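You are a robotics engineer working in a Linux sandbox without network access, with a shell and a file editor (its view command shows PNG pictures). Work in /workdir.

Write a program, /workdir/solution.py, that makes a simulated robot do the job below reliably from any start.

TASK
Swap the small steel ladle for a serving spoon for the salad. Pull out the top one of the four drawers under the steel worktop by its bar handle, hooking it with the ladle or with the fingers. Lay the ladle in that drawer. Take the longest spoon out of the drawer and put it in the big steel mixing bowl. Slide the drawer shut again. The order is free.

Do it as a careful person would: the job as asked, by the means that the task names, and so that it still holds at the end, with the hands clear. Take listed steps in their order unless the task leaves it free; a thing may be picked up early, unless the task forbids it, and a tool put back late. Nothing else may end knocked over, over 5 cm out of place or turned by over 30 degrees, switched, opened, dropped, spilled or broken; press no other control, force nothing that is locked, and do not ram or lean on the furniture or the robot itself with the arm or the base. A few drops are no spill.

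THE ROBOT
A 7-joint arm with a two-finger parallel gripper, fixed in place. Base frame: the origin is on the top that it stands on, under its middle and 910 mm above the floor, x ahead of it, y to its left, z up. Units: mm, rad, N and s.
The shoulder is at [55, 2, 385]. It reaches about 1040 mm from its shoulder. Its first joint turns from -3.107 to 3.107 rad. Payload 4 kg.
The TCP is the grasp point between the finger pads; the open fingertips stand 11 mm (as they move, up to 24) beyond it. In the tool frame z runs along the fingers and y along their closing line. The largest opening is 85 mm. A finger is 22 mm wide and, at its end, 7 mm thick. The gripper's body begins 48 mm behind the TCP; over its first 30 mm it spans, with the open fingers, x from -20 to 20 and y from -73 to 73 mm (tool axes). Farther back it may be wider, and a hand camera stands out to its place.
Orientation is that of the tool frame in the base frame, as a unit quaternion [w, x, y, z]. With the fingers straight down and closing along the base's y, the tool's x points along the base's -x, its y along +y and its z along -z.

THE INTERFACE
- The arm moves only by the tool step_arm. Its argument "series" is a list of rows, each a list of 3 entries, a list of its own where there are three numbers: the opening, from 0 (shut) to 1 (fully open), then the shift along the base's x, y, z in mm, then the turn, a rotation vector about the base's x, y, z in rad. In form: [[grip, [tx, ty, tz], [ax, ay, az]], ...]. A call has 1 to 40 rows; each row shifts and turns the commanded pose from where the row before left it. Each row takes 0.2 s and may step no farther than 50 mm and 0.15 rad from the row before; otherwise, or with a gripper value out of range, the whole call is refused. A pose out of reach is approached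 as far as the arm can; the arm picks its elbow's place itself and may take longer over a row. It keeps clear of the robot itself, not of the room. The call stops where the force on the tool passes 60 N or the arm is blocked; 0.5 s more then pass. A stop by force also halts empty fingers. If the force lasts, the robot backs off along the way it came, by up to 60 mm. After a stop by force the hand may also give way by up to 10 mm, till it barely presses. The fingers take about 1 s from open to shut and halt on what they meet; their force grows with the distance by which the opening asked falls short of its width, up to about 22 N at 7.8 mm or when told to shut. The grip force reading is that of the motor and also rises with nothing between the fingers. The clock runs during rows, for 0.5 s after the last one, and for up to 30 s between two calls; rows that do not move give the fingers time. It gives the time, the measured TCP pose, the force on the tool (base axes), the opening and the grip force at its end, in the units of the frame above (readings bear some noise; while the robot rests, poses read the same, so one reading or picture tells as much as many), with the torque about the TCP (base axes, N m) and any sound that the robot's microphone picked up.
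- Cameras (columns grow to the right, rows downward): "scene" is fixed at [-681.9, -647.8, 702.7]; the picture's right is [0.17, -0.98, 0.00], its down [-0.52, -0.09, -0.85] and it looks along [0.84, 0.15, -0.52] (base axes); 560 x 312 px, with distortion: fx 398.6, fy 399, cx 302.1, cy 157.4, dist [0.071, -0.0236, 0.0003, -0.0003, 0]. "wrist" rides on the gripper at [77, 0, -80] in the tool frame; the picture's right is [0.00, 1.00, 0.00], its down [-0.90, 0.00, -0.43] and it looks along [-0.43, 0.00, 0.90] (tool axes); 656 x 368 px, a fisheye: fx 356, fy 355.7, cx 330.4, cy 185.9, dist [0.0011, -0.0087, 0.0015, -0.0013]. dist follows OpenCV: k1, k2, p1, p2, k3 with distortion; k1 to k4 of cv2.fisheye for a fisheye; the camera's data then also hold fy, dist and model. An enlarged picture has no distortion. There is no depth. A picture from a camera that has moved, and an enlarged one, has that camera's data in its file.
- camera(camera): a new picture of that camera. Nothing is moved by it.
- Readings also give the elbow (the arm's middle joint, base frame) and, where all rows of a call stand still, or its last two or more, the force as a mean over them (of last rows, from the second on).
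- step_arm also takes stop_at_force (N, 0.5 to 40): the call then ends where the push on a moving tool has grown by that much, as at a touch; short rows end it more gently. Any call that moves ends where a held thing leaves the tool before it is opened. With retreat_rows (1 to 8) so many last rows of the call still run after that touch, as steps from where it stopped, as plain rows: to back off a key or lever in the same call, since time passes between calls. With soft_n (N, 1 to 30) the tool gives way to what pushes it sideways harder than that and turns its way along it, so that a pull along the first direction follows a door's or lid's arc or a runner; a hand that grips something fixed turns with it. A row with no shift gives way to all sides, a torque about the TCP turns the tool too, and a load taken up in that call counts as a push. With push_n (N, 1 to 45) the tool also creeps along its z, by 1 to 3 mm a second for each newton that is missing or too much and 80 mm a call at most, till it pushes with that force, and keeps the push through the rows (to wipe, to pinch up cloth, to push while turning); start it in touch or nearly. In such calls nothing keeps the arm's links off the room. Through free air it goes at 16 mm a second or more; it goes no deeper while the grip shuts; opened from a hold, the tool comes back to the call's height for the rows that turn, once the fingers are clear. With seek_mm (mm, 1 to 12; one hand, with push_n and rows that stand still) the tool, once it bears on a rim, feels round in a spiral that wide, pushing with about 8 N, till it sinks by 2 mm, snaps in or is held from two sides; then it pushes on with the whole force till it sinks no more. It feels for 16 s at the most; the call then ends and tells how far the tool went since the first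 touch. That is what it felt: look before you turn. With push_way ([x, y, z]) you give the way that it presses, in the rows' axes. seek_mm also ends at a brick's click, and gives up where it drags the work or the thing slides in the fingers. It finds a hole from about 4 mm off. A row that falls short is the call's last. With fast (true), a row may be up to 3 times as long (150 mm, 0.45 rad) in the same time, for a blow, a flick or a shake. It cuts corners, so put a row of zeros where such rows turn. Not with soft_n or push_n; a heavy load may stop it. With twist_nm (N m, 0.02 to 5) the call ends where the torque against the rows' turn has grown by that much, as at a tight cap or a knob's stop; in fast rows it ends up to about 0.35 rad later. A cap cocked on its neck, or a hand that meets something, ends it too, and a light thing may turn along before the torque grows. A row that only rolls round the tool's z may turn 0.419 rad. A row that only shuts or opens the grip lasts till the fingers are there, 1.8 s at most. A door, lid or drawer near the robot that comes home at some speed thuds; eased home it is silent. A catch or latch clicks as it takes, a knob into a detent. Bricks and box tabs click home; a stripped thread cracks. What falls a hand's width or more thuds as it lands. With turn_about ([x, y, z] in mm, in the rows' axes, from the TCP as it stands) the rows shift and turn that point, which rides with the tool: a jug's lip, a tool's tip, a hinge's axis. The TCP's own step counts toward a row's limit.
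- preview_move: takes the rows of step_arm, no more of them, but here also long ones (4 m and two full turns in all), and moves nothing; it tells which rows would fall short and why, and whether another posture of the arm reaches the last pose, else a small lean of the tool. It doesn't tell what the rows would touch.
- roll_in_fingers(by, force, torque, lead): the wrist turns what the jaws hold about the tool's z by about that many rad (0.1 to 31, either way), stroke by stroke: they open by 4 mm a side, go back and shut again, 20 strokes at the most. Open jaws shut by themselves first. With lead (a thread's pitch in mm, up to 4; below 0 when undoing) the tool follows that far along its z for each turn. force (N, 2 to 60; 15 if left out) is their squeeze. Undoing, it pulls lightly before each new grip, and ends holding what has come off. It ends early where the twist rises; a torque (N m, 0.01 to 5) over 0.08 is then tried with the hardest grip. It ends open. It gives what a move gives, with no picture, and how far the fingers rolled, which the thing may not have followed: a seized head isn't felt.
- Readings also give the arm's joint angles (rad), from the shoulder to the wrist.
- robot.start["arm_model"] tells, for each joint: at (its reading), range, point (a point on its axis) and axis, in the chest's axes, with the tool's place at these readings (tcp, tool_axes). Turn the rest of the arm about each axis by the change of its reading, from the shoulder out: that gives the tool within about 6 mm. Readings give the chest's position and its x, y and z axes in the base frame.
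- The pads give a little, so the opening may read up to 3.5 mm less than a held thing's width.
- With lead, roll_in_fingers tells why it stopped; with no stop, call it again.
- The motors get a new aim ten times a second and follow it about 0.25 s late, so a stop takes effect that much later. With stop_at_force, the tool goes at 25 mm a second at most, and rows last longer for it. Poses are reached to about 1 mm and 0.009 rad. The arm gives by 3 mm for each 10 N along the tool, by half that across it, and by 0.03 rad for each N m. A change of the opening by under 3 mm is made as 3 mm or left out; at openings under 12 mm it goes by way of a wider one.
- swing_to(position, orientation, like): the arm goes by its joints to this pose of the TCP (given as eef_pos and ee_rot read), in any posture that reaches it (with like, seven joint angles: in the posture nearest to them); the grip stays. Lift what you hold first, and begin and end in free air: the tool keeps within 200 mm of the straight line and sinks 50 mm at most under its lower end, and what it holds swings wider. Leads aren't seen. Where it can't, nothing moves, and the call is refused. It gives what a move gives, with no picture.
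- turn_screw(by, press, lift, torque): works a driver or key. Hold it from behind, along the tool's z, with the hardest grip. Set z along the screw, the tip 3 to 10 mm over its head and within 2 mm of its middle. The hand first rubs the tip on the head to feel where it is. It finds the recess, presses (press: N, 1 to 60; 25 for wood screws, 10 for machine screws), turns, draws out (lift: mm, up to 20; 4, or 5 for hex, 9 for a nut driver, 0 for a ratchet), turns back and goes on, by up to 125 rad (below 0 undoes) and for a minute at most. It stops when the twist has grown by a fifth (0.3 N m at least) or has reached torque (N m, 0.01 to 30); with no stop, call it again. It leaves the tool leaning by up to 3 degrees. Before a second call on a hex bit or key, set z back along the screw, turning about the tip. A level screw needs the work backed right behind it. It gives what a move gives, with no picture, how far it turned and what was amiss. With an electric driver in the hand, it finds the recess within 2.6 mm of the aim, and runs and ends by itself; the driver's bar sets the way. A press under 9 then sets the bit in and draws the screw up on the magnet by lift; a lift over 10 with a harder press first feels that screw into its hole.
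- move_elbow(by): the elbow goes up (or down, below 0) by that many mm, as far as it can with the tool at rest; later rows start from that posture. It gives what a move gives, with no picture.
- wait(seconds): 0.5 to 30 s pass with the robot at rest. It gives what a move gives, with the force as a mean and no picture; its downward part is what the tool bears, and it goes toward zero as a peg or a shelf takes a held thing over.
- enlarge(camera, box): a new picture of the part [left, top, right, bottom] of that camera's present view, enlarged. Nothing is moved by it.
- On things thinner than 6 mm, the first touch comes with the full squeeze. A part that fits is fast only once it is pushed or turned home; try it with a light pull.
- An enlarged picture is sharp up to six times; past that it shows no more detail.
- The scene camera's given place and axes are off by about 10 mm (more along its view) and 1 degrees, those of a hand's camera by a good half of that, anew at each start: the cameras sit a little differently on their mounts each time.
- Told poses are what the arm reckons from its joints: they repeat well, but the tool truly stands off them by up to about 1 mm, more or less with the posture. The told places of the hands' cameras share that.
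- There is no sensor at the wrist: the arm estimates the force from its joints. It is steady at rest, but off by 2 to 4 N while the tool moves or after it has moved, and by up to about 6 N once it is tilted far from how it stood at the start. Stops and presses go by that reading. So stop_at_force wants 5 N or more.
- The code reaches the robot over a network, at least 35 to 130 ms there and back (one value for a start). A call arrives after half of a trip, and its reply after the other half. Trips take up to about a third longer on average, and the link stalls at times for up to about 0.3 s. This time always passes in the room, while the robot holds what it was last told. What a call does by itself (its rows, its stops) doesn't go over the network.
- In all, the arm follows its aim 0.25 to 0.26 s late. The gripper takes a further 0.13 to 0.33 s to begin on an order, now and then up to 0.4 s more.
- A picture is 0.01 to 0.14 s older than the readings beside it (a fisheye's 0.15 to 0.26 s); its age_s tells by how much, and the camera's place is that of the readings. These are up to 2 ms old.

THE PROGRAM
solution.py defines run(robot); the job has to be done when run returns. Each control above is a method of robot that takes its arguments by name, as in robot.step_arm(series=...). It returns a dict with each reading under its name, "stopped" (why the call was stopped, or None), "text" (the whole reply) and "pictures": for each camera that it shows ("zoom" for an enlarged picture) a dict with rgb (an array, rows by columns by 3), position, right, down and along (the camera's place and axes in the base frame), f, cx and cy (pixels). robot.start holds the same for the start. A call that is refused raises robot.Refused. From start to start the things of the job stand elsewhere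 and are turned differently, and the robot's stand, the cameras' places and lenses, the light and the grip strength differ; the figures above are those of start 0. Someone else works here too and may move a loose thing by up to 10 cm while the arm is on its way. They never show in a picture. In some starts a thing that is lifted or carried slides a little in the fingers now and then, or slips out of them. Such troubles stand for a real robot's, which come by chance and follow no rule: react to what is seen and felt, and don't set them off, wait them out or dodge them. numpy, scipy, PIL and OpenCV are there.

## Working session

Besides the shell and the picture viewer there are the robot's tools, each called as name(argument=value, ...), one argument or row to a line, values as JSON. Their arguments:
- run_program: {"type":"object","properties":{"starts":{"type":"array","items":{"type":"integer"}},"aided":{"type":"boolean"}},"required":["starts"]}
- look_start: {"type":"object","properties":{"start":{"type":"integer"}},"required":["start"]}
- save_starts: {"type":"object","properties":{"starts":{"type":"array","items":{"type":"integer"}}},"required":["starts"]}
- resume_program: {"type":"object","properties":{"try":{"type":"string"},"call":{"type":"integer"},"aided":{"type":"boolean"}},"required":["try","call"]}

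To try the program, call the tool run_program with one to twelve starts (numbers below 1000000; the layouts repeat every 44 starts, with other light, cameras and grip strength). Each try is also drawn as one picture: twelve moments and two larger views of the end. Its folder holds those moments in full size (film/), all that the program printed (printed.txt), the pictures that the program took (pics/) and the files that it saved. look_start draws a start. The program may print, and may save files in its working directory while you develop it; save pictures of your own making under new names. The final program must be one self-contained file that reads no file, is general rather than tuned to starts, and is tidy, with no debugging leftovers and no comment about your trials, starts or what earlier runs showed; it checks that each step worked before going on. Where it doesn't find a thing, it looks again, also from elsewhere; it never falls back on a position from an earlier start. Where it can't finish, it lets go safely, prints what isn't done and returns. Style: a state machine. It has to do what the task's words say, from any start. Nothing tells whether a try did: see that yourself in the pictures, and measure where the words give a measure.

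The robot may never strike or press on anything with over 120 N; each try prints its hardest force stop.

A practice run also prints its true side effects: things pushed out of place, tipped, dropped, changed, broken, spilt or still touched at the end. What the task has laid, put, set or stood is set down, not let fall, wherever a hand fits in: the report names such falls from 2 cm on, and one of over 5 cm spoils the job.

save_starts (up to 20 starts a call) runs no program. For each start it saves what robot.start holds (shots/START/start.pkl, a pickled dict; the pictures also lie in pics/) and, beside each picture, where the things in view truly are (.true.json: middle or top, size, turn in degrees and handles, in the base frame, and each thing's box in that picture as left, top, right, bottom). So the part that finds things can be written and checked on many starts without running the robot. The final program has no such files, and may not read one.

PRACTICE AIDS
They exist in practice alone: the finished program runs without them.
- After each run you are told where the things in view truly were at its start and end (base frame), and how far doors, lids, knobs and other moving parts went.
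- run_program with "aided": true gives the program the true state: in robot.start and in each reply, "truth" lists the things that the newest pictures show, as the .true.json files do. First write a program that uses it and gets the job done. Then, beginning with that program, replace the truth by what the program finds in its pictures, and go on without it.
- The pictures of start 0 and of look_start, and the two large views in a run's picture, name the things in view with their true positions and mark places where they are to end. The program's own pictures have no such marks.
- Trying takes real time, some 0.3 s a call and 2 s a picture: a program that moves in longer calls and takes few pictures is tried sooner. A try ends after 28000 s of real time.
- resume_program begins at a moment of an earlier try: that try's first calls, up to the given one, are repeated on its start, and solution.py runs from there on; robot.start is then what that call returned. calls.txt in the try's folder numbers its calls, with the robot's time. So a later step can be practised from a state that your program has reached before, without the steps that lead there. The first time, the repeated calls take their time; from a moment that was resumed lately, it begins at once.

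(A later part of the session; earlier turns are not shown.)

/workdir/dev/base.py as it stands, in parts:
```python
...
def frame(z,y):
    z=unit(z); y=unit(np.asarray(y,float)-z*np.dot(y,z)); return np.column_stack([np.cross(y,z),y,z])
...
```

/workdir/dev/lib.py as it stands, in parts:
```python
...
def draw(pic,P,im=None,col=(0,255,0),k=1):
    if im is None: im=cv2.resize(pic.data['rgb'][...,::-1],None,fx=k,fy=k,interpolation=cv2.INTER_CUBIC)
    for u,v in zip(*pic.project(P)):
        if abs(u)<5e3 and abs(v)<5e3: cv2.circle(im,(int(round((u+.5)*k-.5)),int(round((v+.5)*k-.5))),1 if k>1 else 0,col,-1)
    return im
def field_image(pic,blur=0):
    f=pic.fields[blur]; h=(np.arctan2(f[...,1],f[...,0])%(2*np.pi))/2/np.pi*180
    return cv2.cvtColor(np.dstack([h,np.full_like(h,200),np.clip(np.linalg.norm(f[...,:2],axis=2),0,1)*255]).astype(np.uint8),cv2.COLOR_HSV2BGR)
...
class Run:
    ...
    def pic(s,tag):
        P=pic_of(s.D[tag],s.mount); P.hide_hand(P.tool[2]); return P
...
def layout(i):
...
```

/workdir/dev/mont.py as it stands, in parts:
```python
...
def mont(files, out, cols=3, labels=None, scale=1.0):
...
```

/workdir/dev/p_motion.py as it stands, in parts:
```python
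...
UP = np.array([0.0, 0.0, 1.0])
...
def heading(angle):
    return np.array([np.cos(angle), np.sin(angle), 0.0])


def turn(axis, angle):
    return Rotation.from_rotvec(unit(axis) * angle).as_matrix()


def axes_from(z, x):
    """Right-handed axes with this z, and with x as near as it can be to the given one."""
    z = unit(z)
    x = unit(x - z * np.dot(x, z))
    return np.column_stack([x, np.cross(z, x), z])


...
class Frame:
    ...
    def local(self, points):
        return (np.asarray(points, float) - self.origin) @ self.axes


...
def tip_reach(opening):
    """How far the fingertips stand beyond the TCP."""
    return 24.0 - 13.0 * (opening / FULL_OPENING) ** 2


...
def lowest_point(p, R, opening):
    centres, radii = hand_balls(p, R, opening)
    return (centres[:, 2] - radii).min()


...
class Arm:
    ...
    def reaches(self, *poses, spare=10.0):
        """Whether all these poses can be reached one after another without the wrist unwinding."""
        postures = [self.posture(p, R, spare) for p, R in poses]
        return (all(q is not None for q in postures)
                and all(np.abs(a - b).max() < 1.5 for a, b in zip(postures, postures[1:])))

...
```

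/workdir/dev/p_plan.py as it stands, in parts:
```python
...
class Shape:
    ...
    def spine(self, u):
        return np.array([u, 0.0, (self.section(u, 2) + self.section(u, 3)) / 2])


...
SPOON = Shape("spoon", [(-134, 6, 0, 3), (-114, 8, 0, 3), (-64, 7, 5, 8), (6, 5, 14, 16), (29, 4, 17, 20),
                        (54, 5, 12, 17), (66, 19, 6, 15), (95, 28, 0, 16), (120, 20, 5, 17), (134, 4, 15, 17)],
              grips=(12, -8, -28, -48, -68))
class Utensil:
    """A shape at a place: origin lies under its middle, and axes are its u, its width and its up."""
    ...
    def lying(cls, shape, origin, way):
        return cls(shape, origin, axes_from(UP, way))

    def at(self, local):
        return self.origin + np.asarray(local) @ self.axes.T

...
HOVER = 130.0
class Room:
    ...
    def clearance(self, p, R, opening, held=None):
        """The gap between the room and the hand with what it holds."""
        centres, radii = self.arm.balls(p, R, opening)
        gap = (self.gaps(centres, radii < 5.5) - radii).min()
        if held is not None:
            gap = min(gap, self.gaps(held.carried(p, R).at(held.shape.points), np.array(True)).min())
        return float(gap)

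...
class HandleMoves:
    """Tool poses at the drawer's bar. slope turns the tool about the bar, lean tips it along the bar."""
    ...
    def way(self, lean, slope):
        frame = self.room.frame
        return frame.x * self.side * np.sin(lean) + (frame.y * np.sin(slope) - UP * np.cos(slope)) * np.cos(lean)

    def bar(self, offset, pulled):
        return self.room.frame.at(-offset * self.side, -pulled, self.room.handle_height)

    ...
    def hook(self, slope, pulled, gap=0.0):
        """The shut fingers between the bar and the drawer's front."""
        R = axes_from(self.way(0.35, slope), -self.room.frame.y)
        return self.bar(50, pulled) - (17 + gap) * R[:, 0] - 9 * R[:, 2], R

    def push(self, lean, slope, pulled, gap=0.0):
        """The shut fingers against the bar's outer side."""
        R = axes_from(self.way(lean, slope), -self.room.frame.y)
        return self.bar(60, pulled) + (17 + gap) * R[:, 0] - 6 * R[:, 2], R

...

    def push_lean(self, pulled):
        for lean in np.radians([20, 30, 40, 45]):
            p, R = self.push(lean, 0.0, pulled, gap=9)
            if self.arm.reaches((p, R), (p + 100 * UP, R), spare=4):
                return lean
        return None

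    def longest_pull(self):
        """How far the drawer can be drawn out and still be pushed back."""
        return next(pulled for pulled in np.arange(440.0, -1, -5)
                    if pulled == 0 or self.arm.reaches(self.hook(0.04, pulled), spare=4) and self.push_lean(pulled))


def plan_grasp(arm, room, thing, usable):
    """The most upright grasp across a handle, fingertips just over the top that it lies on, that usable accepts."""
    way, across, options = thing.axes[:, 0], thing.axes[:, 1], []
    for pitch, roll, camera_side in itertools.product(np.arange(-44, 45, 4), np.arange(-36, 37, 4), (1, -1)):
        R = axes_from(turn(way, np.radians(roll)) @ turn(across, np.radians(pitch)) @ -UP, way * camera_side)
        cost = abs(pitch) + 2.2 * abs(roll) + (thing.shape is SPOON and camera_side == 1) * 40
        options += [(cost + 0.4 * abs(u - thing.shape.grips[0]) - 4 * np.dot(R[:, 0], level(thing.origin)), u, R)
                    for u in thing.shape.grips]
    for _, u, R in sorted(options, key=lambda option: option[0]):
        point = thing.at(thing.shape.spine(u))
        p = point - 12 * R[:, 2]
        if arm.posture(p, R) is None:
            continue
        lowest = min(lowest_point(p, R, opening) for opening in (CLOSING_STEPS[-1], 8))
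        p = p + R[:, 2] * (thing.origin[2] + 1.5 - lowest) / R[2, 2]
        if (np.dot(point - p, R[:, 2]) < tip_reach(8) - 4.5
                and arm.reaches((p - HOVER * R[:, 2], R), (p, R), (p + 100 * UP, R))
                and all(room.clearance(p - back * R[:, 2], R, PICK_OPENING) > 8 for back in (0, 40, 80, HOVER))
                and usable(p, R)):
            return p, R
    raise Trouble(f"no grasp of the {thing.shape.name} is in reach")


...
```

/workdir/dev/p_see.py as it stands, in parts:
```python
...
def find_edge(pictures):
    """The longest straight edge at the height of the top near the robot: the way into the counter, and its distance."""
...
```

```bash
cd /workdir; cat dev/aid1.py; cat dev/spy.py; cat dev/show.py; cat dev/t_plan.py
```

```text
import json
class FloorMap:
    def __init__(s,room,truth):
        s.x0,s.y0=-260,-460; g=np.zeros((250,260),np.uint8); F=room.frame
        cv2.rectangle(g,(3,int((74-room.pulled-s.y0)/2)),(257,int((18-s.y0)/2)),1,-1)
        for t in truth:
            if 'size' in t and 'centre' in t and t['centre'][2]<-100 and t['name']!='serving spoon':
                a=heading(np.radians(t['yaw'])); b=np.cross(UP,a); c=np.array(t['centre'])
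                P=F.local([c+a*i*t['size'][0]/2+b*j*t['size'][1]/2 for i,j in((1,1),(1,-1),(-1,-1),(-1,1))])[:,:2]
                cv2.fillPoly(g,[np.round((P-[s.x0,s.y0])/2).astype(np.int32)],0)
        s.d=cv2.distanceTransform(g,cv2.DIST_L2,5)*2
    def gap(s,P):
        i=np.clip(np.round((P-[s.x0,s.y0])/2).astype(int),0,[259,249]); return s.d[i[...,1],i[...,0]]
def run(robot):
    arm=Arm(robot); log=[]
    T={t['name']:t for t in robot.start['truth']}
    d=T['top drawer']; room=Room(arm); F=room.frame=Frame(np.array(d['handles'][0])-np.array(d['axis'])*d['now'],-np.array(d['axis'])); room.edge=18; room.handle_height=-113
    room.bowl=np.array(T['steel mixing bowl']['centre'])*[1,1,0]
    def shot(tag,box=None):
        arm.note(robot.wait(seconds=.5))
        o=robot.enlarge(camera='wrist',box=box) if box else robot.camera(camera='wrist')
        log.append(dict(tag=tag+('z' if box else ''),truth=o['truth'],p=arm.p.tolist(),R=arm.R.tolist(),opening=arm.opening,q=arm.joints.tolist()))
        json.dump(dict(start=robot.start['truth'],log=log,room=dict(pulled=room.pulled)),open('log.json','w'))
        T.update({t['name']:t for t in o['truth']}); room.bowl=np.array(T['steel mixing bowl']['centre'])*[1,1,0]
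    MID=[146,0,514,368]
    def both(tag): shot(tag); shot(tag,MID)
    def go(p,R,held=None):
        for q,S in plan_route(arm,room,p,R,held):
            if arm.miss(q,S)>3: arm.travel(q,S)
    def lying(name,shape,z):
        t=T[name]; return Utensil.lying(shape,[*t['centre'][:2],z],heading(np.radians(t['yaw'])))
    def inhand(name,held):
        t=T[name]; e=held.carried(arm.p,arm.R); c=e.at([0,0,held.shape.rows[:,3].max()/2])
        print(' |',np.round(e.axes.T@(np.array(t['centre'])-c)).astype(int),t['tilt']-round(np.degrees(np.arccos(min(e.axes[2,2],1)))),end='')
    def view(target,alongs,dist,tops):
        for al in alongs:
            for top in tops:
                p,R=camera_pose(target-dist*unit(al),al,top)
                if arm.reaches((p,R)) and room.clearance(p,R,85)>20:
                    go(p,R); return True
        print('no view',F.local(target))
    sc=robot.start['pictures']['scene']; aim=sc['position']-sc['along']*sc['position'][2]/sc['along'][2]; a0=np.arctan2(aim[1],aim[0])
    sh=arm.shoulder*[1,1,0]
    for k,(da,spin) in enumerate(((-0.3,0),(0,1.3),(0.3,0))):
        p,R=camera_pose(sh+heading(a0+da)*430+UP*530,-UP,heading(a0+da+spin))
        arm.travel(p,R)
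        shot('survey%d'%k)
    side=np.sign(F.origin@F.x); bx=F.local([0,0,0])[0]
    gx=bx+side*520
    view(F.at(gx,0,-160),[F.y*.72-UP*.69,F.y*.72-UP*.69+F.x*side*.2,F.y*.72-UP*.69+F.x*side*.4],430,[-F.y]); shot('frontA')
    view(F.at(0,0,-113),[F.y*.8-UP*.6+F.x*side*k for k in(0,.2,.4,.6,.8,1.)],330,[-F.y]); shot('nearA',MID)
    view(F.at(0,0,-113),[F.y*.34-UP*.94+F.x*side*k for k in(0,.2,.4,.6,.8,1.)],330,[-F.y]); shot('nearB',MID)
    for nm,x in(('topnear',-side*180),('topfar',side*180)):
        go(*plan_view(arm,room,F.at(x,170,0),500)); shot(nm,MID)
    H=HandleMoves(arm,room); ang=H.pinch_angles(120); p,R=H.pinch(*ang,0)
    go(p-100*R[:,2],R); arm.set_opening(32)
    arm.line(p-25*R[:,2],R); arm.follow([(p,R)],step=4,stop_at_force=12)
    arm.set_opening(0)
    a=H.pinch(*ang,50); arm.follow([a],step=3); arm.follow([H.pinch(*ang,120)],step=12,start=a)
    now=room.pulled=-F.y@(arm.p-p)
    arm.set_opening(32); arm.line(arm.p-60*arm.R[:,2]); arm.line(arm.p+UP*40); arm.set_opening(0)
    p,R=H.hook(.3,now,4); arm.travel(p-80*R[:,2],R); arm.line(p-30*R[:,2],R); arm.follow([(p,R)],step=5,stop_at_force=10)
    P=H.longest_pull(); arm.follow([H.hook(.3,now+15),H.hook(.04,now+120),H.hook(.04,P)],step=14)
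    room.pulled=P
    arm.line(arm.p+F.y*2); arm.line(arm.p-110*arm.R[:,2]); arm.line(arm.p+UP*100+F.y*40); arm.set_opening(85)
    for nm,x in(('drawerN',-side*110),('drawerF',side*110)): go(*plan_view(arm,room,F.at(x,(68-P+18)/2,-150),460)); shot(nm,MID)
    if view(F.at(0,330-P,-150),[F.y*.7-UP+F.x*side*k for k in np.arange(0,2,.2)],520,[-F.y,-F.y+F.x*side]): shot('obl35',MID)
    fm=FloorMap(room,T.values())
    def pick(name,shape,z,height):
        th=lying(name,shape,z)
        p,R=plan_grasp(arm,room,th,lambda p,R: (shape is LADLE or plan_lean(arm,room,th.in_tool(p,R))) and plan_lift(arm,room,th.in_tool(p,R),p,R,height))
        held=th.in_tool(p,R); print(shape.name,np.round(F.local(th.origin))[:2],np.round(held.axes.T@-held.origin),np.round(held.axes[2,:2],1),end='')
        go(p-HOVER*R[:,2],R); shot('pre_'+shape.name,MID); arm.set_opening(36); arm.line(p-30*R[:,2],R); st=None
        for w in CLOSING_STEPS:
            back=max(lowest_point(p,R,CLOSING_STEPS[-1])-lowest_point(p,R,w),0)/-R[2,2]
            if w<36: arm.set_opening(w)
            arm.follow([(p-back*R[:,2],R)],step=4,stop_at_force=8); st=st or arm.stopped
            if back<1: break
        arm.set_opening(0); print(' grip',bool(st),arm.opening,end=''); 
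        L=plan_lift(arm,room,held,p,R,height); arm.follow(L[:1],step=8); arm.follow(L[1:],step=25); shot('up_'+shape.name); inhand(name,held)
        return held
    room.ladle=lying('sauce ladle',LADLE,0)
    held=pick('serving spoon',SPOON,-150,170)
    p,R=plan_lean(arm,room,held); go(p+160*UP,R,held); shot('overbowl'); inhand('serving spoon',held)
    arm.line(p+30*UP,R,step=25); arm.follow([(p,R)],step=5,stop_at_force=8); print(' down',bool(arm.stopped),end=''); shot('inbowl'); inhand('serving spoon',held)
    arm.set_opening(30); arm.line(p-110*R[:,2],R,step=20); shot('after_spoon',MID)
    t=T['serving spoon']; print(' rest',round(np.hypot(*(np.array(t['centre'])-room.bowl)[:2])),t['centre'][2],t['tilt'])
    e=held.carried(p,R); room.spoon_in_bowl=e; arm.line(arm.p+UP*60)
    arm.set_opening(85); go(*plan_view(arm,room,room.bowl+UP*125,380)); shot('bowl',MID)
    held=pick('sauce ladle',LADLE,0,110)
    p,R=plan_lay(arm,room,held,fm); go(p+(130-p[2])*UP,R,held); shot('overdrawer'); inhand('sauce ladle',held)
    arm.line(p+30*UP,R,step=25); arm.follow([(p,R)],step=5,stop_at_force=8); print(' down',bool(arm.stopped),end=''); shot('laid'); inhand('sauce ladle',held)
    arm.set_opening(36); arm.line(p-120*R[:,2],R,step=25); arm.set_opening(85); shot('after_ladle',MID); inhand('sauce ladle',held.carried(p,R).in_tool(arm.p,arm.R))
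    go(*plan_view(arm,room,F.at(0,(68-P+18)/2,-150),500)); shot('drawer2',MID)
    lean=H.push_lean(P); p,R=H.push(lean,0,P,9); arm.set_opening(0)
    go(p+UP*80,R); arm.line(p+UP*40,R); arm.follow([(p,R)],step=8,stop_at_force=10)
    a=H.push(lean,.4,25); arm.follow([H.push(lean,0,P-15),H.push(lean,.4,140),a],step=14)
    arm.follow([H.push(lean,.4,-25)],step=4,stop_at_force=25,start=a); print('shut',bool(arm.stopped),np.round(F.axes.T@(arm.p-H.push(lean,.4,0)[0])))
    arm.line(arm.p-F.y*50); room.pulled=0; arm.set_opening(85)
    view(F.at(0,0,-113),[F.y*.34-UP*.94+F.x*side*k for k in(0,.2,.4,.6,.8,1.)],330,[-F.y]); shot('shut',MID)
import json as _json
class Spy:
    def __init__(s,robot):
        s._r=robot; s.start=robot.start; s.Refused=robot.Refused; s._f=open('spy.txt','w'); s._n=0
    def __getattr__(s,name):
        fn=getattr(s._r,name)
        def call(**kw):
            s._n+=1
            a={k:v for k,v in kw.items() if k!='series'}
            if 'series' in kw: a['n']=len(kw['series']); a['d']=np.round(np.sum([r[1] for r in kw['series']],0)).tolist(); a['g']=round(kw['series'][-1][0],2)
            a={k:(np.round(v,2).tolist() if isinstance(v,list) else v) for k,v in a.items()}
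            try: o=fn(**kw)
            except Exception as e:
                s._f.write(f'{s._n} {name} {a} REFUSED {e}\n'); s._f.flush(); raise
            extra=[l for l in o['text'].split('\n') if l.split(':')[0] not in('clock','eef_pos','ee_rot','ft_force','ft_torque','opening','finger_force','joint angles','elbow','chest position','chest axes',"joints allow a turn about the tool's z of")]
            if 'eef_pos' in o: s._f.write(f"{s._n} {name} {a} -> t{o['clock']} {o['eef_pos']} F{o['ft_force']} o{o['opening']} q{np.round(o['joint angles'],2).tolist()} {extra}\n")
            else: s._f.write(f'{s._n} {name} {a}\n')
            s._f.flush(); return o
        return call
_run=run
def run(robot):
    try: _run(Spy(robot))
    except Exception as e:
        import traceback; print('CRASH',repr(e),[f'{f.name}:{f.lineno}' for f in traceback.extract_tb(e.__traceback__) if 'solution' in f.filename])
import sys; sys.path.insert(0,'dev')
from vis import *; from mont import mont
D,T,L=run_data('runs/'+sys.argv[1])
tags=sys.argv[3:]
mont([cv2.imread(D[t]['file']) for t in tags],'dev/m.png',int(sys.argv[2]),labels=tags,scale=.66)
exec(open('dev/p_motion.py').read()); exec(open('dev/p_plan.py').read())
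import pickle, json, time
class Rb: pass
for i in range(44):
    r=Rb(); r.start=pickle.load(open(f'shots/{i}/start.pkl','rb')); arm=Arm(r)
    T={}
    for c in('scene','wrist'):
        for t in json.load(open(f'shots/{i}/pics/000_{c}.true.json'))['things']: T[t['name']]=t
    d=T['top drawer']; room=Room(arm); room.frame=Frame(d['handles'][0],-np.array(d['axis'])); room.edge=18; room.handle_height=-113
    room.bowl=np.array(T['steel mixing bowl']['centre'])*[1,1,0]
    t0=time.time(); F=room.frame; out=[i,int(F.local([0,0,0])[0]),F.local(room.bowl)[:2].astype(int).tolist()]
    try:
        H=HandleMoves(arm,room); ang=H.pinch_angles(120); P=H.longest_pull(); 
        room.pulled=P; l=T['sauce ladle']; room.ladle=Utensil.lying(LADLE,[*l['centre'][:2],0],heading(np.radians(l['yaw'])))
        sp=Utensil.lying(SPOON,F.at(46,-60,-150),F.y); p,R=plan_grasp(arm,room,sp,lambda p,R:plan_lean(arm,room,sp.in_tool(p,R)) and plan_lift(arm,room,sp.in_tool(p,R),p,R,170)); held=sp.in_tool(p,R)
        p,R=plan_lean(arm,room,held); e=held.carried(p,R); room.spoon_in_bowl=e; out+=['sp',np.degrees(np.arcsin(held.axes[2,:2])).round().astype(int).tolist(),int(np.sign(held.axes[0,0])),round(np.degrees(np.arccos(e.axes[2,2]))),'end',F.local(e.ends()[0])[:2].astype(int).tolist(),arm.posture(p,R,4)[3:].round(1)]
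        l=T['sauce ladle']; th=Utensil.lying(LADLE,[*l['centre'][:2],0],heading(np.radians(l['yaw'])))
        p,R=plan_grasp(arm,room,th,lambda p,R:plan_lift(arm,room,th.in_tool(p,R),p,R,110)); held=th.in_tool(p,R)
        out+=['ladle',np.degrees(np.arcsin(held.axes[2,:2])).round().astype(int).tolist()]
        room.pulled=0; out+=[round(room.clearance(*H.push(H.push_lean(P),.4,0),0))]
    except Trouble as e: out.append(e)
    print(*out,round(time.time()-t0,1))
```

```bash
cd /workdir; cat dev/vis.py dev/mont.py; python dev/show.py 019_start18 4 survey0 survey1 survey2 frontA nearAz nearBz topnearz topfarz drawerNz drawerFz obl35z pre_spoonz
```

```text
import numpy as np, cv2, json, glob
def load(f):
    f=f[:-4] if f.endswith('.png') else f
    p=json.load(open(f+'.json'))
    for k in('position','right','down','along'): p[k]=np.array(p[k])
    p['rgb']=cv2.imread(f+'.png')[...,::-1].copy(); return p
def project(p,P):
    d=np.asarray(P,float)-p['position']; x,y,z=d@p['right'],d@p['down'],d@p['along']
    if p.get('model')=='fisheye':
        r=np.hypot(x,y)+1e-9; t=np.arctan2(r,z); k=p['dist']; s=t*(1+k[0]*t**2+k[1]*t**4+k[2]*t**6+k[3]*t**8)/r
        return np.stack([p['cx']+p['f']*x*s,p['cy']+p['fy']*y*s],-1)
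    return np.stack([p['cx']+p['f']*x/z,p['cy']+p['f']*y/z],-1)
def rect(p,o,a,b,ra,rb,res,grid=None):
    A=np.arange(ra[0],ra[1],res); B=np.arange(rb[1],rb[0],-res)
    P=np.asarray(o,float)+A[None,:,None]*np.asarray(a)+B[:,None,None]*np.asarray(b)
    uv=project(p,P).astype(np.float32); im=cv2.remap(p['rgb'],uv[...,0],uv[...,1],cv2.INTER_LINEAR)[...,::-1].copy()
    if grid:
        for g in np.arange(np.ceil(ra[0]/grid)*grid,ra[1],grid):
            for h in np.arange(np.ceil(rb[0]/grid)*grid,rb[1],grid):
                cv2.circle(im,(int(round((g-ra[0])/res)),int(round((rb[1]-h)/res))),3 if g==0 or h==0 else 1,(0,0,255),-1)
    return im
import os
def run_data(d):
    L=json.load(open(d+'/log.json')); fs=sorted(glob.glob(d+'/pics/*.png'))[2:]
    out={}
    for e,f in zip(L['log'],fs): e['file']=f; out[e['tag']]=e
    T={t['name']:t for t in L['start']}
    return out,T,L
import sys, cv2, numpy as np
def mont(files, out, cols=3, labels=None, scale=1.0):
    ims=[cv2.imread(f) if isinstance(f,str) else f for f in files]
    ims=[cv2.resize(i,None,fx=scale,fy=scale,interpolation=cv2.INTER_AREA if scale<1 else cv2.INTER_CUBIC) if scale!=1 else i for i in ims]
    h=max(i.shape[0] for i in ims); w=max(i.shape[1] for i in ims)
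    rows=(len(ims)+cols-1)//cols
    M=np.zeros((rows*h,cols*w,3),np.uint8)
    for k,i in enumerate(ims):
        i=i.copy()
        if i.ndim==2: i=cv2.cvtColor(i,cv2.COLOR_GRAY2BGR)
        if labels: cv2.putText(i,str(labels[k]),(4,16),0,0.55,(0,0,255),2)
        M[(k//cols)*h:(k//cols)*h+i.shape[0],(k%cols)*w:(k%cols)*w+i.shape[1]]=i
    cv2.imwrite(out,M)
if __name__=='__main__':
    mont(sys.argv[3:],sys.argv[1],int(sys.argv[2]),[f.split('/')[-1][:-4] for f in sys.argv[3:]])
```

View /workdir/dev/m.png

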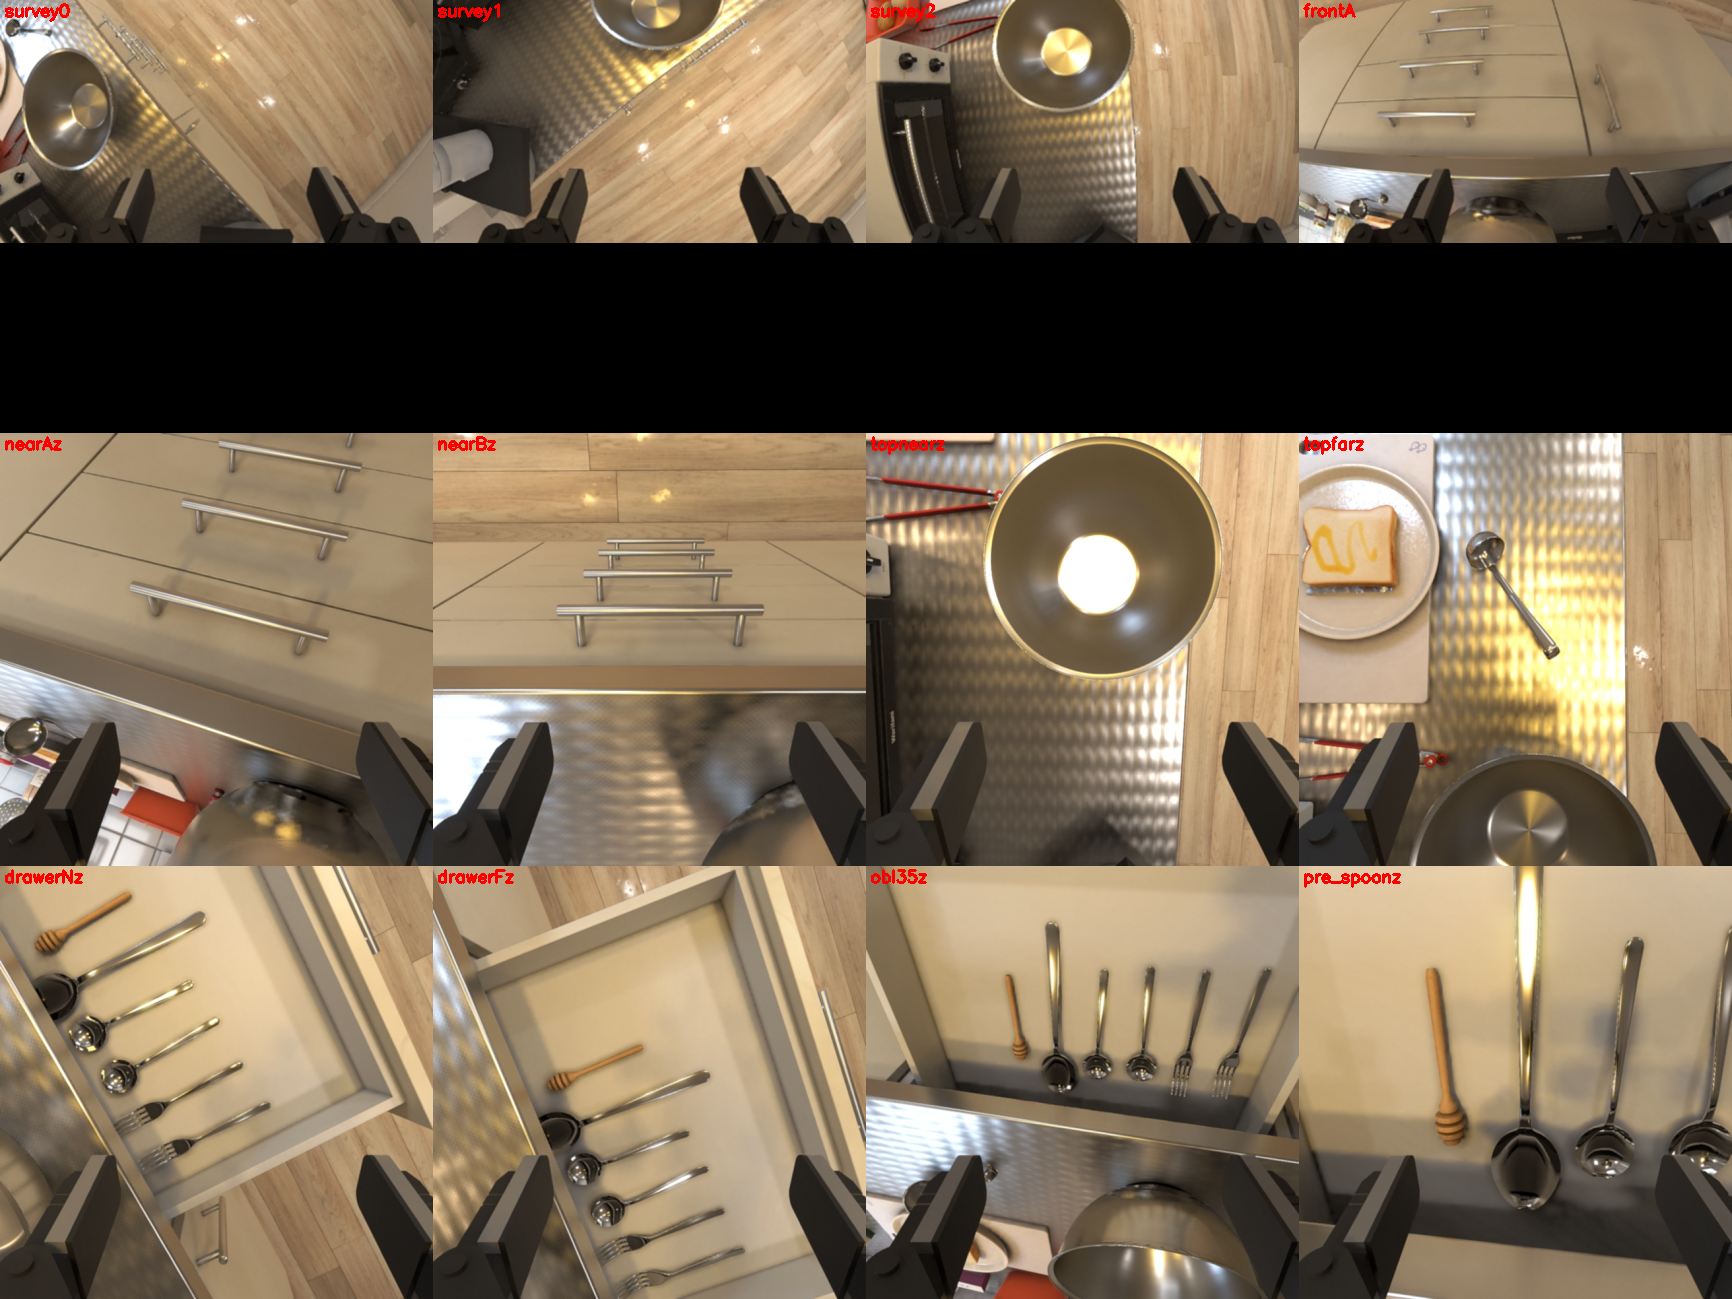

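```bash
cd /workdir; python dev/show.py 019_start18 4 up_spoon overbowl inbowl up_ladle after_spoonz bowlz pre_ladlez after_ladlez overdrawer laid drawer2z shutz
```

```text
(no output)
```

View /workdir/dev/m.png

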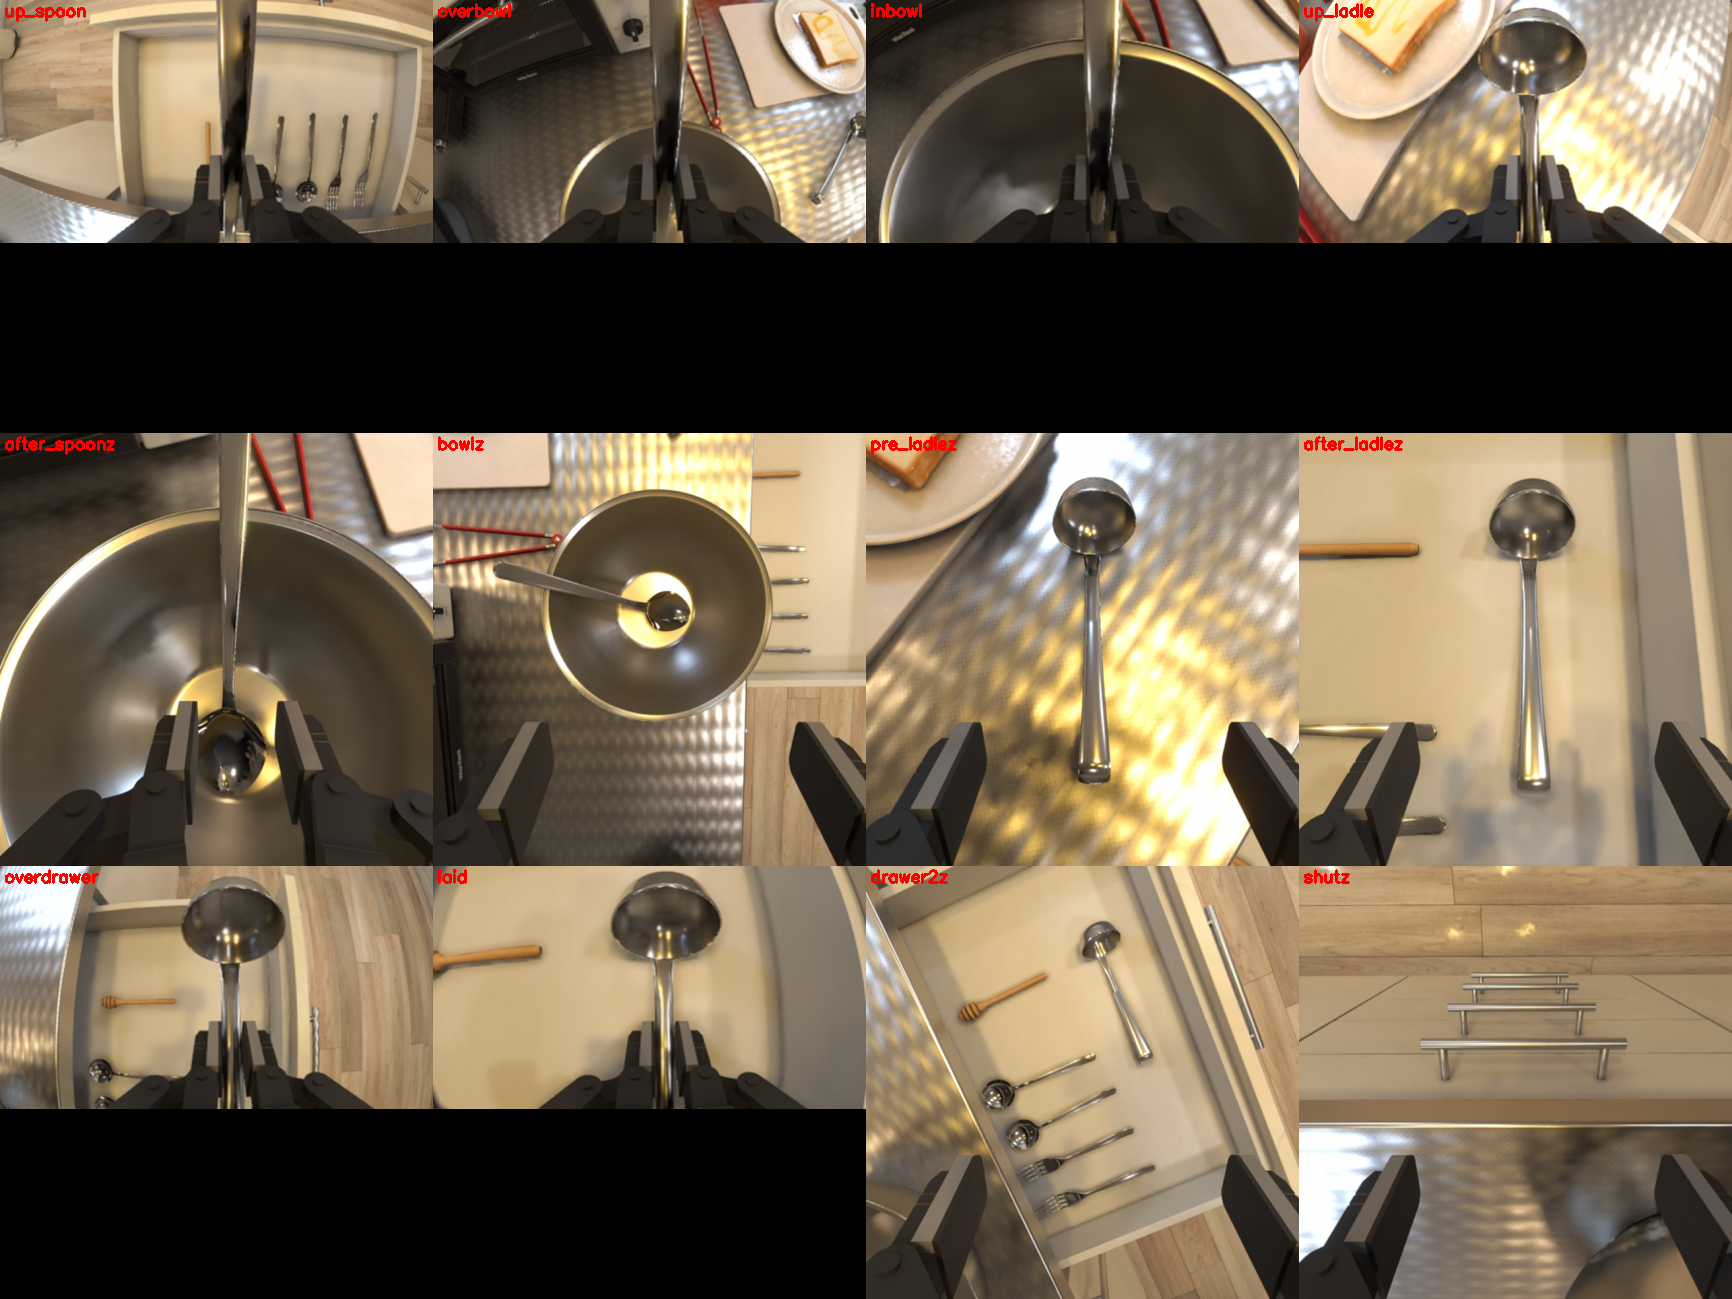

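```bash
cd /workdir; cp dev/p_plan.py dev/p_plan_v2.py; python - <<'E'
import re
s=open('dev/p_plan.py').read()
s=s.replace('''        R = axes_from(self.way(0.35, slope), -self.room.frame.y)
        return self.bar(50, pulled) - (17 + gap) * R[:, 0] - 9 * R[:, 2], R
''','''        R = axes_from(self.way(0.5, slope), -self.room.frame.y)
        return self.bar(50, pulled) - (17 + gap) * R[:, 0] - 9 * R[:, 2], R
''')
s=s.replace('return self.bar(60, pulled) + (17 + gap)','return self.bar(78, pulled) + (17 + gap)')
a=s.index('    def push_lean(self'); b=s.index('def plan_grasp')
s=s[:a]+'''    def push_angles(self, pulled):
        """The most upright push that is in reach at a drawer that is this far out, or None."""
        for lean, slope in ((0.35, 0.0), (0.52, 0.0), (0.7, 0.0), (0.7, -0.12)):
            p, R = self.push(lean, slope, pulled, gap=9)
            if self.arm.reaches((p, R), (p + 100 * UP, R), spare=4):
                return lean, slope
        return None

    def longest_pull(self):
        """How far the drawer can be drawn out and still be pushed back."""
        return next(pulled for pulled in np.arange(450.0, -1, -5)
                    if pulled == 0 or self.arm.reaches(self.hook(0.04, pulled), spare=4) and self.push_angles(pulled + 3))


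'''+s[b:]
open('dev/p_plan.py','w').write(s)
E
cat > dev/t_pull.py <<'E'
exec(open('/workdir/dev/lib.py').read())
for i in range(44):
    arm,room=layout(i); H=HandleMoves(arm,room); P=H.longest_pull(); a=H.push_angles(P+3); F=room.frame
    room.pulled=120; c1=min(room.clearance(p-b*R[:,2],R,0) for p,R in[H.hook(.3,120,4)] for b in(0,30,80))
    room.pulled=P; c2=room.clearance(*H.hook(.04,P),0); c3=room.clearance(*H.push(*a,P),0)
    room.pulled=0; c4=room.clearance(*H.push(a[0],.4,0),0); c5=room.clearance(*H.push(a[0],.55,0),0); c6=room.clearance(*H.push(.35,.4,0),0)
    print(i,F.local([0,0,0])[:2].round(),P,a,np.round([c1,c2,c3,c4,c5,c6]))
E
python dev/t_pull.py
```

```text
0 [-650.  118.] 410.0 (0.7, 0.0) [ 6.  1.  4. 11. 22. 18.]
1 [-650.  118.] 450.0 (0.35, 0.0) [ 6.  1. 11. 18. 32. 18.]
2 [-600.  118.] 450.0 (0.35, 0.0) [ 6.  1. 11. 18. 32. 18.]
3 [-650.  168.] 415.0 (0.7, -0.12) [ 6.  1. -4. 11. 22. 18.]
4 [-700.  117.] 375.0 (0.7, 0.0) [ 6.  1.  4. 11. 22. 18.]
5 [-700.  118.] 430.0 (0.7, 0.0) [ 6.  1.  4. 11. 22. 18.]
6 [-650.  118.] 450.0 (0.52, 0.0) [ 6.  1.  6. 15. 28. 18.]
7 [550. 118.] 450.0 (0.35, 0.0) [ 6.  1. 11. 18. 32. 18.]
8 [-700.  118.] 430.0 (0.7, 0.0) [ 6.  1.  4. 11. 22. 18.]
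9 [-600.  168.] 395.0 (0.7, -0.12) [ 6.  1. -4. 11. 22. 18.]
10 [650. 118.] 450.0 (0.52, 0.0) [ 6.  1.  6. 15. 28. 18.]
11 [650. 118.] 450.0 (0.52, 0.0) [ 6.  1.  6. 15. 28. 18.]
12 [550. 118.] 450.0 (0.35, 0.0) [ 6.  1. 11. 18. 32. 18.]
13 [-650.  118.] 450.0 (0.52, 0.0) [ 6.  1.  6. 15. 28. 18.]
14 [550. 118.] 450.0 (0.35, 0.0) [ 6.  1. 11. 18. 32. 18.]
15 [550. 118.] 450.0 (0.35, 0.0) [ 6.  1. 11. 18. 32. 18.]
16 [-600.  118.] 445.0 (0.7, -0.12) [ 6.  1. -4. 11. 22. 18.]
17 [-600.  168.] 450.0 (0.52, 0.0) [ 6.  1.  6. 15. 28. 18.]
18 [-700.  117.] 375.0 (0.7, 0.0) [ 6.  1.  4. 11. 22. 18.]
19 [650. 118.] 450.0 (0.52, 0.0) [ 6.  1.  6. 15. 28. 18.]
20 [-650.  168.] 415.0 (0.7, -0.12) [ 6.  1. -4. 11. 22. 18.]
21 [-650.  118.] 450.0 (0.35, 0.0) [ 6.  1. 11. 18. 32. 18.]
22 [-700.  168.] 405.0 (0.7, 0.0) [ 6.  1.  4. 11. 22. 18.]
23 [-600.  168.] 395.0 (0.7, -0.12) [ 6.  1. -4. 11. 22. 18.]
24 [650. 118.] 410.0 (0.7, 0.0) [ 6.  1.  4. 11. 22. 18.]
25 [-650.  118.] 450.0 (0.52, 0.0) [ 6.  1.  6. 15. 28. 18.]
26 [-650.  118.] 450.0 (0.52, 0.0) [ 6.  1.  6. 15. 28. 18.]
27 [-650.  118.] 410.0 (0.7, 0.0) [ 6.  1.  4. 11. 22. 18.]
28 [-600.  168.] 450.0 (0.52, 0.0) [ 6.  1.  6. 15. 28. 18.]
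29 [-650.  118.] 450.0 (0.52, 0.0) [ 6.  1.  6. 15. 28. 18.]
30 [-450.  118.] 450.0 (0.35, 0.0) [ 6.  1. 11. 18. 32. 18.]
31 [-650.  118.] 450.0 (0.35, 0.0) [ 6.  1. 11. 18. 32. 18.]
32 [-700.  117.] 375.0 (0.7, 0.0) [ 6.  1.  4. 11. 22. 18.]
33 [-549.  118.] 450.0 (0.35, 0.0) [ 6.  1. 11. 18. 32. 18.]
34 [-650.  118.] 410.0 (0.7, 0.0) [ 6.  1.  4. 11. 22. 18.]
35 [550. 118.] 450.0 (0.35, 0.0) [ 6.  1. 11. 18. 32. 18.]
36 [-650.  118.] 450.0 (0.52, 0.0) [ 6.  1.  6. 15. 28. 18.]
37 [-750.  118.] 385.0 (0.7, 0.0) [ 6.  1.  4. 11. 22. 18.]
38 [-600.  168.] 395.0 (0.7, -0.12) [ 6.  1. -4. 11. 22. 18.]
39 [550. 118.] 450.0 (0.35, 0.0) [ 6.  1. 11. 18. 32. 18.]
40 [-650.  118.] 450.0 (0.52, 0.0) [ 6.  1.  6. 15. 28. 18.]
41 [-650.  118.] 450.0 (0.35, 0.0) [ 6.  1. 11. 18. 32. 18.]
42 [550. 118.] 450.0 (0.35, 0.0) [ 6.  1. 11. 18. 32. 18.]
43 [-650.  118.] 450.0 (0.35, 0.0) [ 6.  1. 11. 18. 32. 18.]
```

```bash
cd /workdir; python - <<'E'
s=open('dev/p_plan.py').read()
s=s.replace('''self.way(0.5, slope), -self.room.frame.y)
        return self.bar(50, pulled) - (17 + gap) * R[:, 0] - 9 * R[:, 2], R''','''self.way(0.45, slope), -self.room.frame.y)
        return self.bar(52, pulled) - (17 + gap) * R[:, 0] - 11 * R[:, 2], R''')
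a=s.index('    def push_angles(self'); b=s.index('def plan_grasp')
s=s[:a]+'''    def push_lean(self, pulled):
        """The most upright push that is in reach at a drawer that is this far out, or None."""
        for lean in (0.35, 0.52, 0.7):
            p, R = self.push(lean, 0.0, pulled, gap=9)
            if self.arm.reaches((p, R), (p + 100 * UP, R), spare=4):
                return lean
        return None

    def longest_pull(self):
        """How far the drawer can be drawn out and still be pushed back."""
        return next(pulled for pulled in np.arange(450.0, -1, -5)
                    if pulled == 0 or self.arm.reaches(self.hook(0.05, pulled), spare=4) and self.push_lean(pulled + 3))


'''+s[b:]
s=s.replace("return self.bar(78, pulled) + (17 + gap) * R[:, 0] - 6 * R[:, 2], R","return self.bar(78, pulled) + (17 + gap) * R[:, 0] - 8 * R[:, 2], R")
open('dev/p_plan.py','w').write(s)
E
cat > dev/t_pull.py <<'E'
exec(open('/workdir/dev/lib.py').read())
Ps=[]
for i in range(44):
    arm,room=layout(i); H=HandleMoves(arm,room); P=H.longest_pull(); a=H.push_lean(P+3); F=room.frame; Ps.append(int(P))
    room.pulled=120; c1=min(room.clearance(p-b*R[:,2],R,0) for p,R in[H.hook(.3,120,4)] for b in(0,30,80))
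    room.pulled=P; c2=room.clearance(*H.hook(.05,P),0); c3=room.clearance(*H.push(a,0,P),0)
    room.pulled=0; c4=room.clearance(*H.push(a,.45,0),0)
    if i<8: print(i,F.local([0,0,0])[:2].round(),P,a,np.round([c1,c2,c3,c4]))
print(Ps)
def probe(i,X,Y,yaw):
    arm,room=layout(i); F=room.frame; room.pulled=P=HandleMoves(arm,room).longest_pull()
    th=Utensil.lying(SPOON,F.at(X,Y-P,-150),F.axes@heading(np.radians(yaw)))
    for roll in range(-44,45,8):
        best=[]
        for pitch in range(-44,45,8):
          for side in(1,-1):
            for u in SPOON.grips:
                R=axes_from(turn(th.axes[:,0],np.radians(roll))@turn(th.axes[:,1],np.radians(pitch))@-UP,th.axes[:,0]*side)
                point=th.at(SPOON.spine(u)); p=point-12*R[:,2]
                lowest=min(lowest_point(p,R,o) for o in(20,8)); p=p+R[:,2]*(th.origin[2]+1.5-lowest)/R[2,2]
                if not arm.reaches((p-HOVER*R[:,2],R),(p,R),(p+100*UP,R)): continue
                best.append((round(min(room.clearance(p-b*R[:,2],R,36) for b in(0,40,80,130)),1),round(tip_reach(8)-np.dot(point-p,R[:,2]),1),pitch,side,u))
        print(i,roll,max([b for b in best if b[1]>4.5],default=None),max(best,default=None))
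probe(0,-100,101,172); probe(24,-23,393,180)
E
python dev/t_pull.py
```

```text
0 [-650.  118.] 405.0 0.7 [ 6.  5.  4. 16.]
1 [-650.  118.] 450.0 0.35 [ 6.  5. 13. 24.]
2 [-600.  118.] 450.0 0.35 [ 6.  5. 13. 24.]
3 [-650.  168.] 410.0 0.7 [ 6.  5.  4. 16.]
4 [-700.  117.] 365.0 0.52 [ 6.  5.  7. 20.]
5 [-700.  118.] 420.0 0.52 [ 6.  5.  7. 20.]
6 [-650.  118.] 450.0 0.52 [ 6.  5.  7. 20.]
7 [550. 118.] 450.0 0.35 [ 6.  5. 13. 24.]
[405, 450, 450, 410, 365, 420, 450, 450, 420, 385, 450, 450, 450, 450, 450, 450, 435, 450, 365, 450, 410, 450, 400, 385, 405, 450, 450, 405, 450, 450, 450, 450, 365, 450, 405, 450, 450, 375, 385, 450, 450, 450, 450, 450]
0 -44 None None
0 -36 None (-39.7, np.float64(3.2), 36, 1, 12)
0 -28 (-24.8, np.float64(6.0), 28, 1, 12) (-24.8, np.float64(6.0), 28, 1, 12)
0 -20 (-19.0, np.float64(8.5), 20, 1, 12) (-19.0, np.float64(8.5), 20, 1, 12)
0 -12 (-16.9, np.float64(4.7), 20, 1, -28) (-16.9, np.float64(4.7), 20, 1, -28)
0 -4 (-17.9, np.float64(4.9), 12, 1, -48) (-16.9, np.float64(1.4), 20, 1, -68)
0 4 (-15.4, np.float64(10.9), 36, 1, 12) (-15.4, np.float64(10.9), 36, 1, 12)
0 12 (-10.8, np.float64(11.0), 12, -1, 12) (-10.8, np.float64(11.0), 12, -1, 12)
0 20 (-4.1, np.float64(10.3), 4, -1, 12) (-4.1, np.float64(10.3), 4, -1, 12)
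0 28 (5.1, np.float64(7.8), 12, 1, 12) (5.1, np.float64(7.8), 12, 1, 12)
0 36 (7.7, np.float64(5.3), 20, 1, 12) (7.7, np.float64(5.3), 20, 1, 12)
0 44 (10.5, np.float64(4.7), 12, 1, 12) (10.5, np.float64(4.7), 12, 1, 12)
24 -44 None (12.3, np.float64(-5.9), -12, 1, -48)
24 -36 (18.4, np.float64(5.3), -20, 1, 12) (20.4, np.float64(-2.0), -4, 1, -48)
24 -28 (14.2, np.float64(5.8), -4, 1, -8) (18.0, np.float64(-2.4), 4, 1, -68)
24 -20 (-0.5, np.float64(4.9), 4, 1, -28) (2.1, np.float64(-4.9), -44, -1, -48)
24 -12 (-8.6, np.float64(4.7), -20, 1, -28) (-7.6, np.float64(-0.5), -20, 1, -68)
24 -4 (-19.1, np.float64(5.9), 4, 1, -48) (-18.9, np.float64(3.6), 4, 1, -68)
24 4 (-25.3, np.float64(13.4), 4, 1, 12) (-25.3, np.float64(13.4), 4, 1, 12)
24 12 (-39.4, np.float64(11.0), -12, 1, 12) (-39.4, np.float64(11.0), -12, 1, 12)
24 20 (-49.0, np.float64(10.3), 4, 1, 12) (-49.0, np.float64(10.3), 4, 1, 12)
24 28 (-55.3, np.float64(8.8), 4, 1, 12) (-55.3, np.float64(8.8), 4, 1, 12)
24 36 (-54.8, np.float64(5.3), -20, 1, 12) (-49.1, np.float64(4.3), -28, 1, 12)
24 44 (-48.5, np.float64(5.7), -4, 1, 12) (-48.5, np.float64(5.7), -4, 1, 12)
```

```bash
cd /workdir; cat > /tmp/t1.py <<'E'
exec(open('/workdir/dev/lib.py').read())
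ims=[]
for r in ['019_start18','019_start0','019_start24','019_start28']:
    R=Run(r); pics=[R.pic('survey%d'%k) for k in range(3)]
    t=time.time(); (a,d),q=find_edge(pics); F=R.F
    print(r,R.mount.round(3),round(np.degrees((a-np.arctan2(F.y[1],F.y[0])+np.pi)%(2*np.pi)-np.pi),2),round(d-(F.local([0,0,0])[1]-18),1),round(q,2),round(time.time()-t,1))
    if r in('019_start0','019_start24'):
      for P in pics: ims.append(draw(P,[F.at(x,18,0) for x in range(-1000,1000,50)]))
      for P in pics: ims.append(field_image(P))
mont(ims,'dev/m.png',3,scale=.8)
E
python /tmp/t1.py
```

```text
019_start18 [-7.402 -0.799 -3.88  -0.   ] 0.31 2.7 0.39 2.2
019_start0 [-2.696  4.405 -7.931  0.   ] -0.13 -4.1 0.33 1.9
019_start24 [ 2.257 -1.73   1.776 -0.011] -0.03 1.7 0.21 1.8
019_start28 [ 1.979 -0.333  6.38   0.009] -0.17 -5.1 0.31 1.9
```

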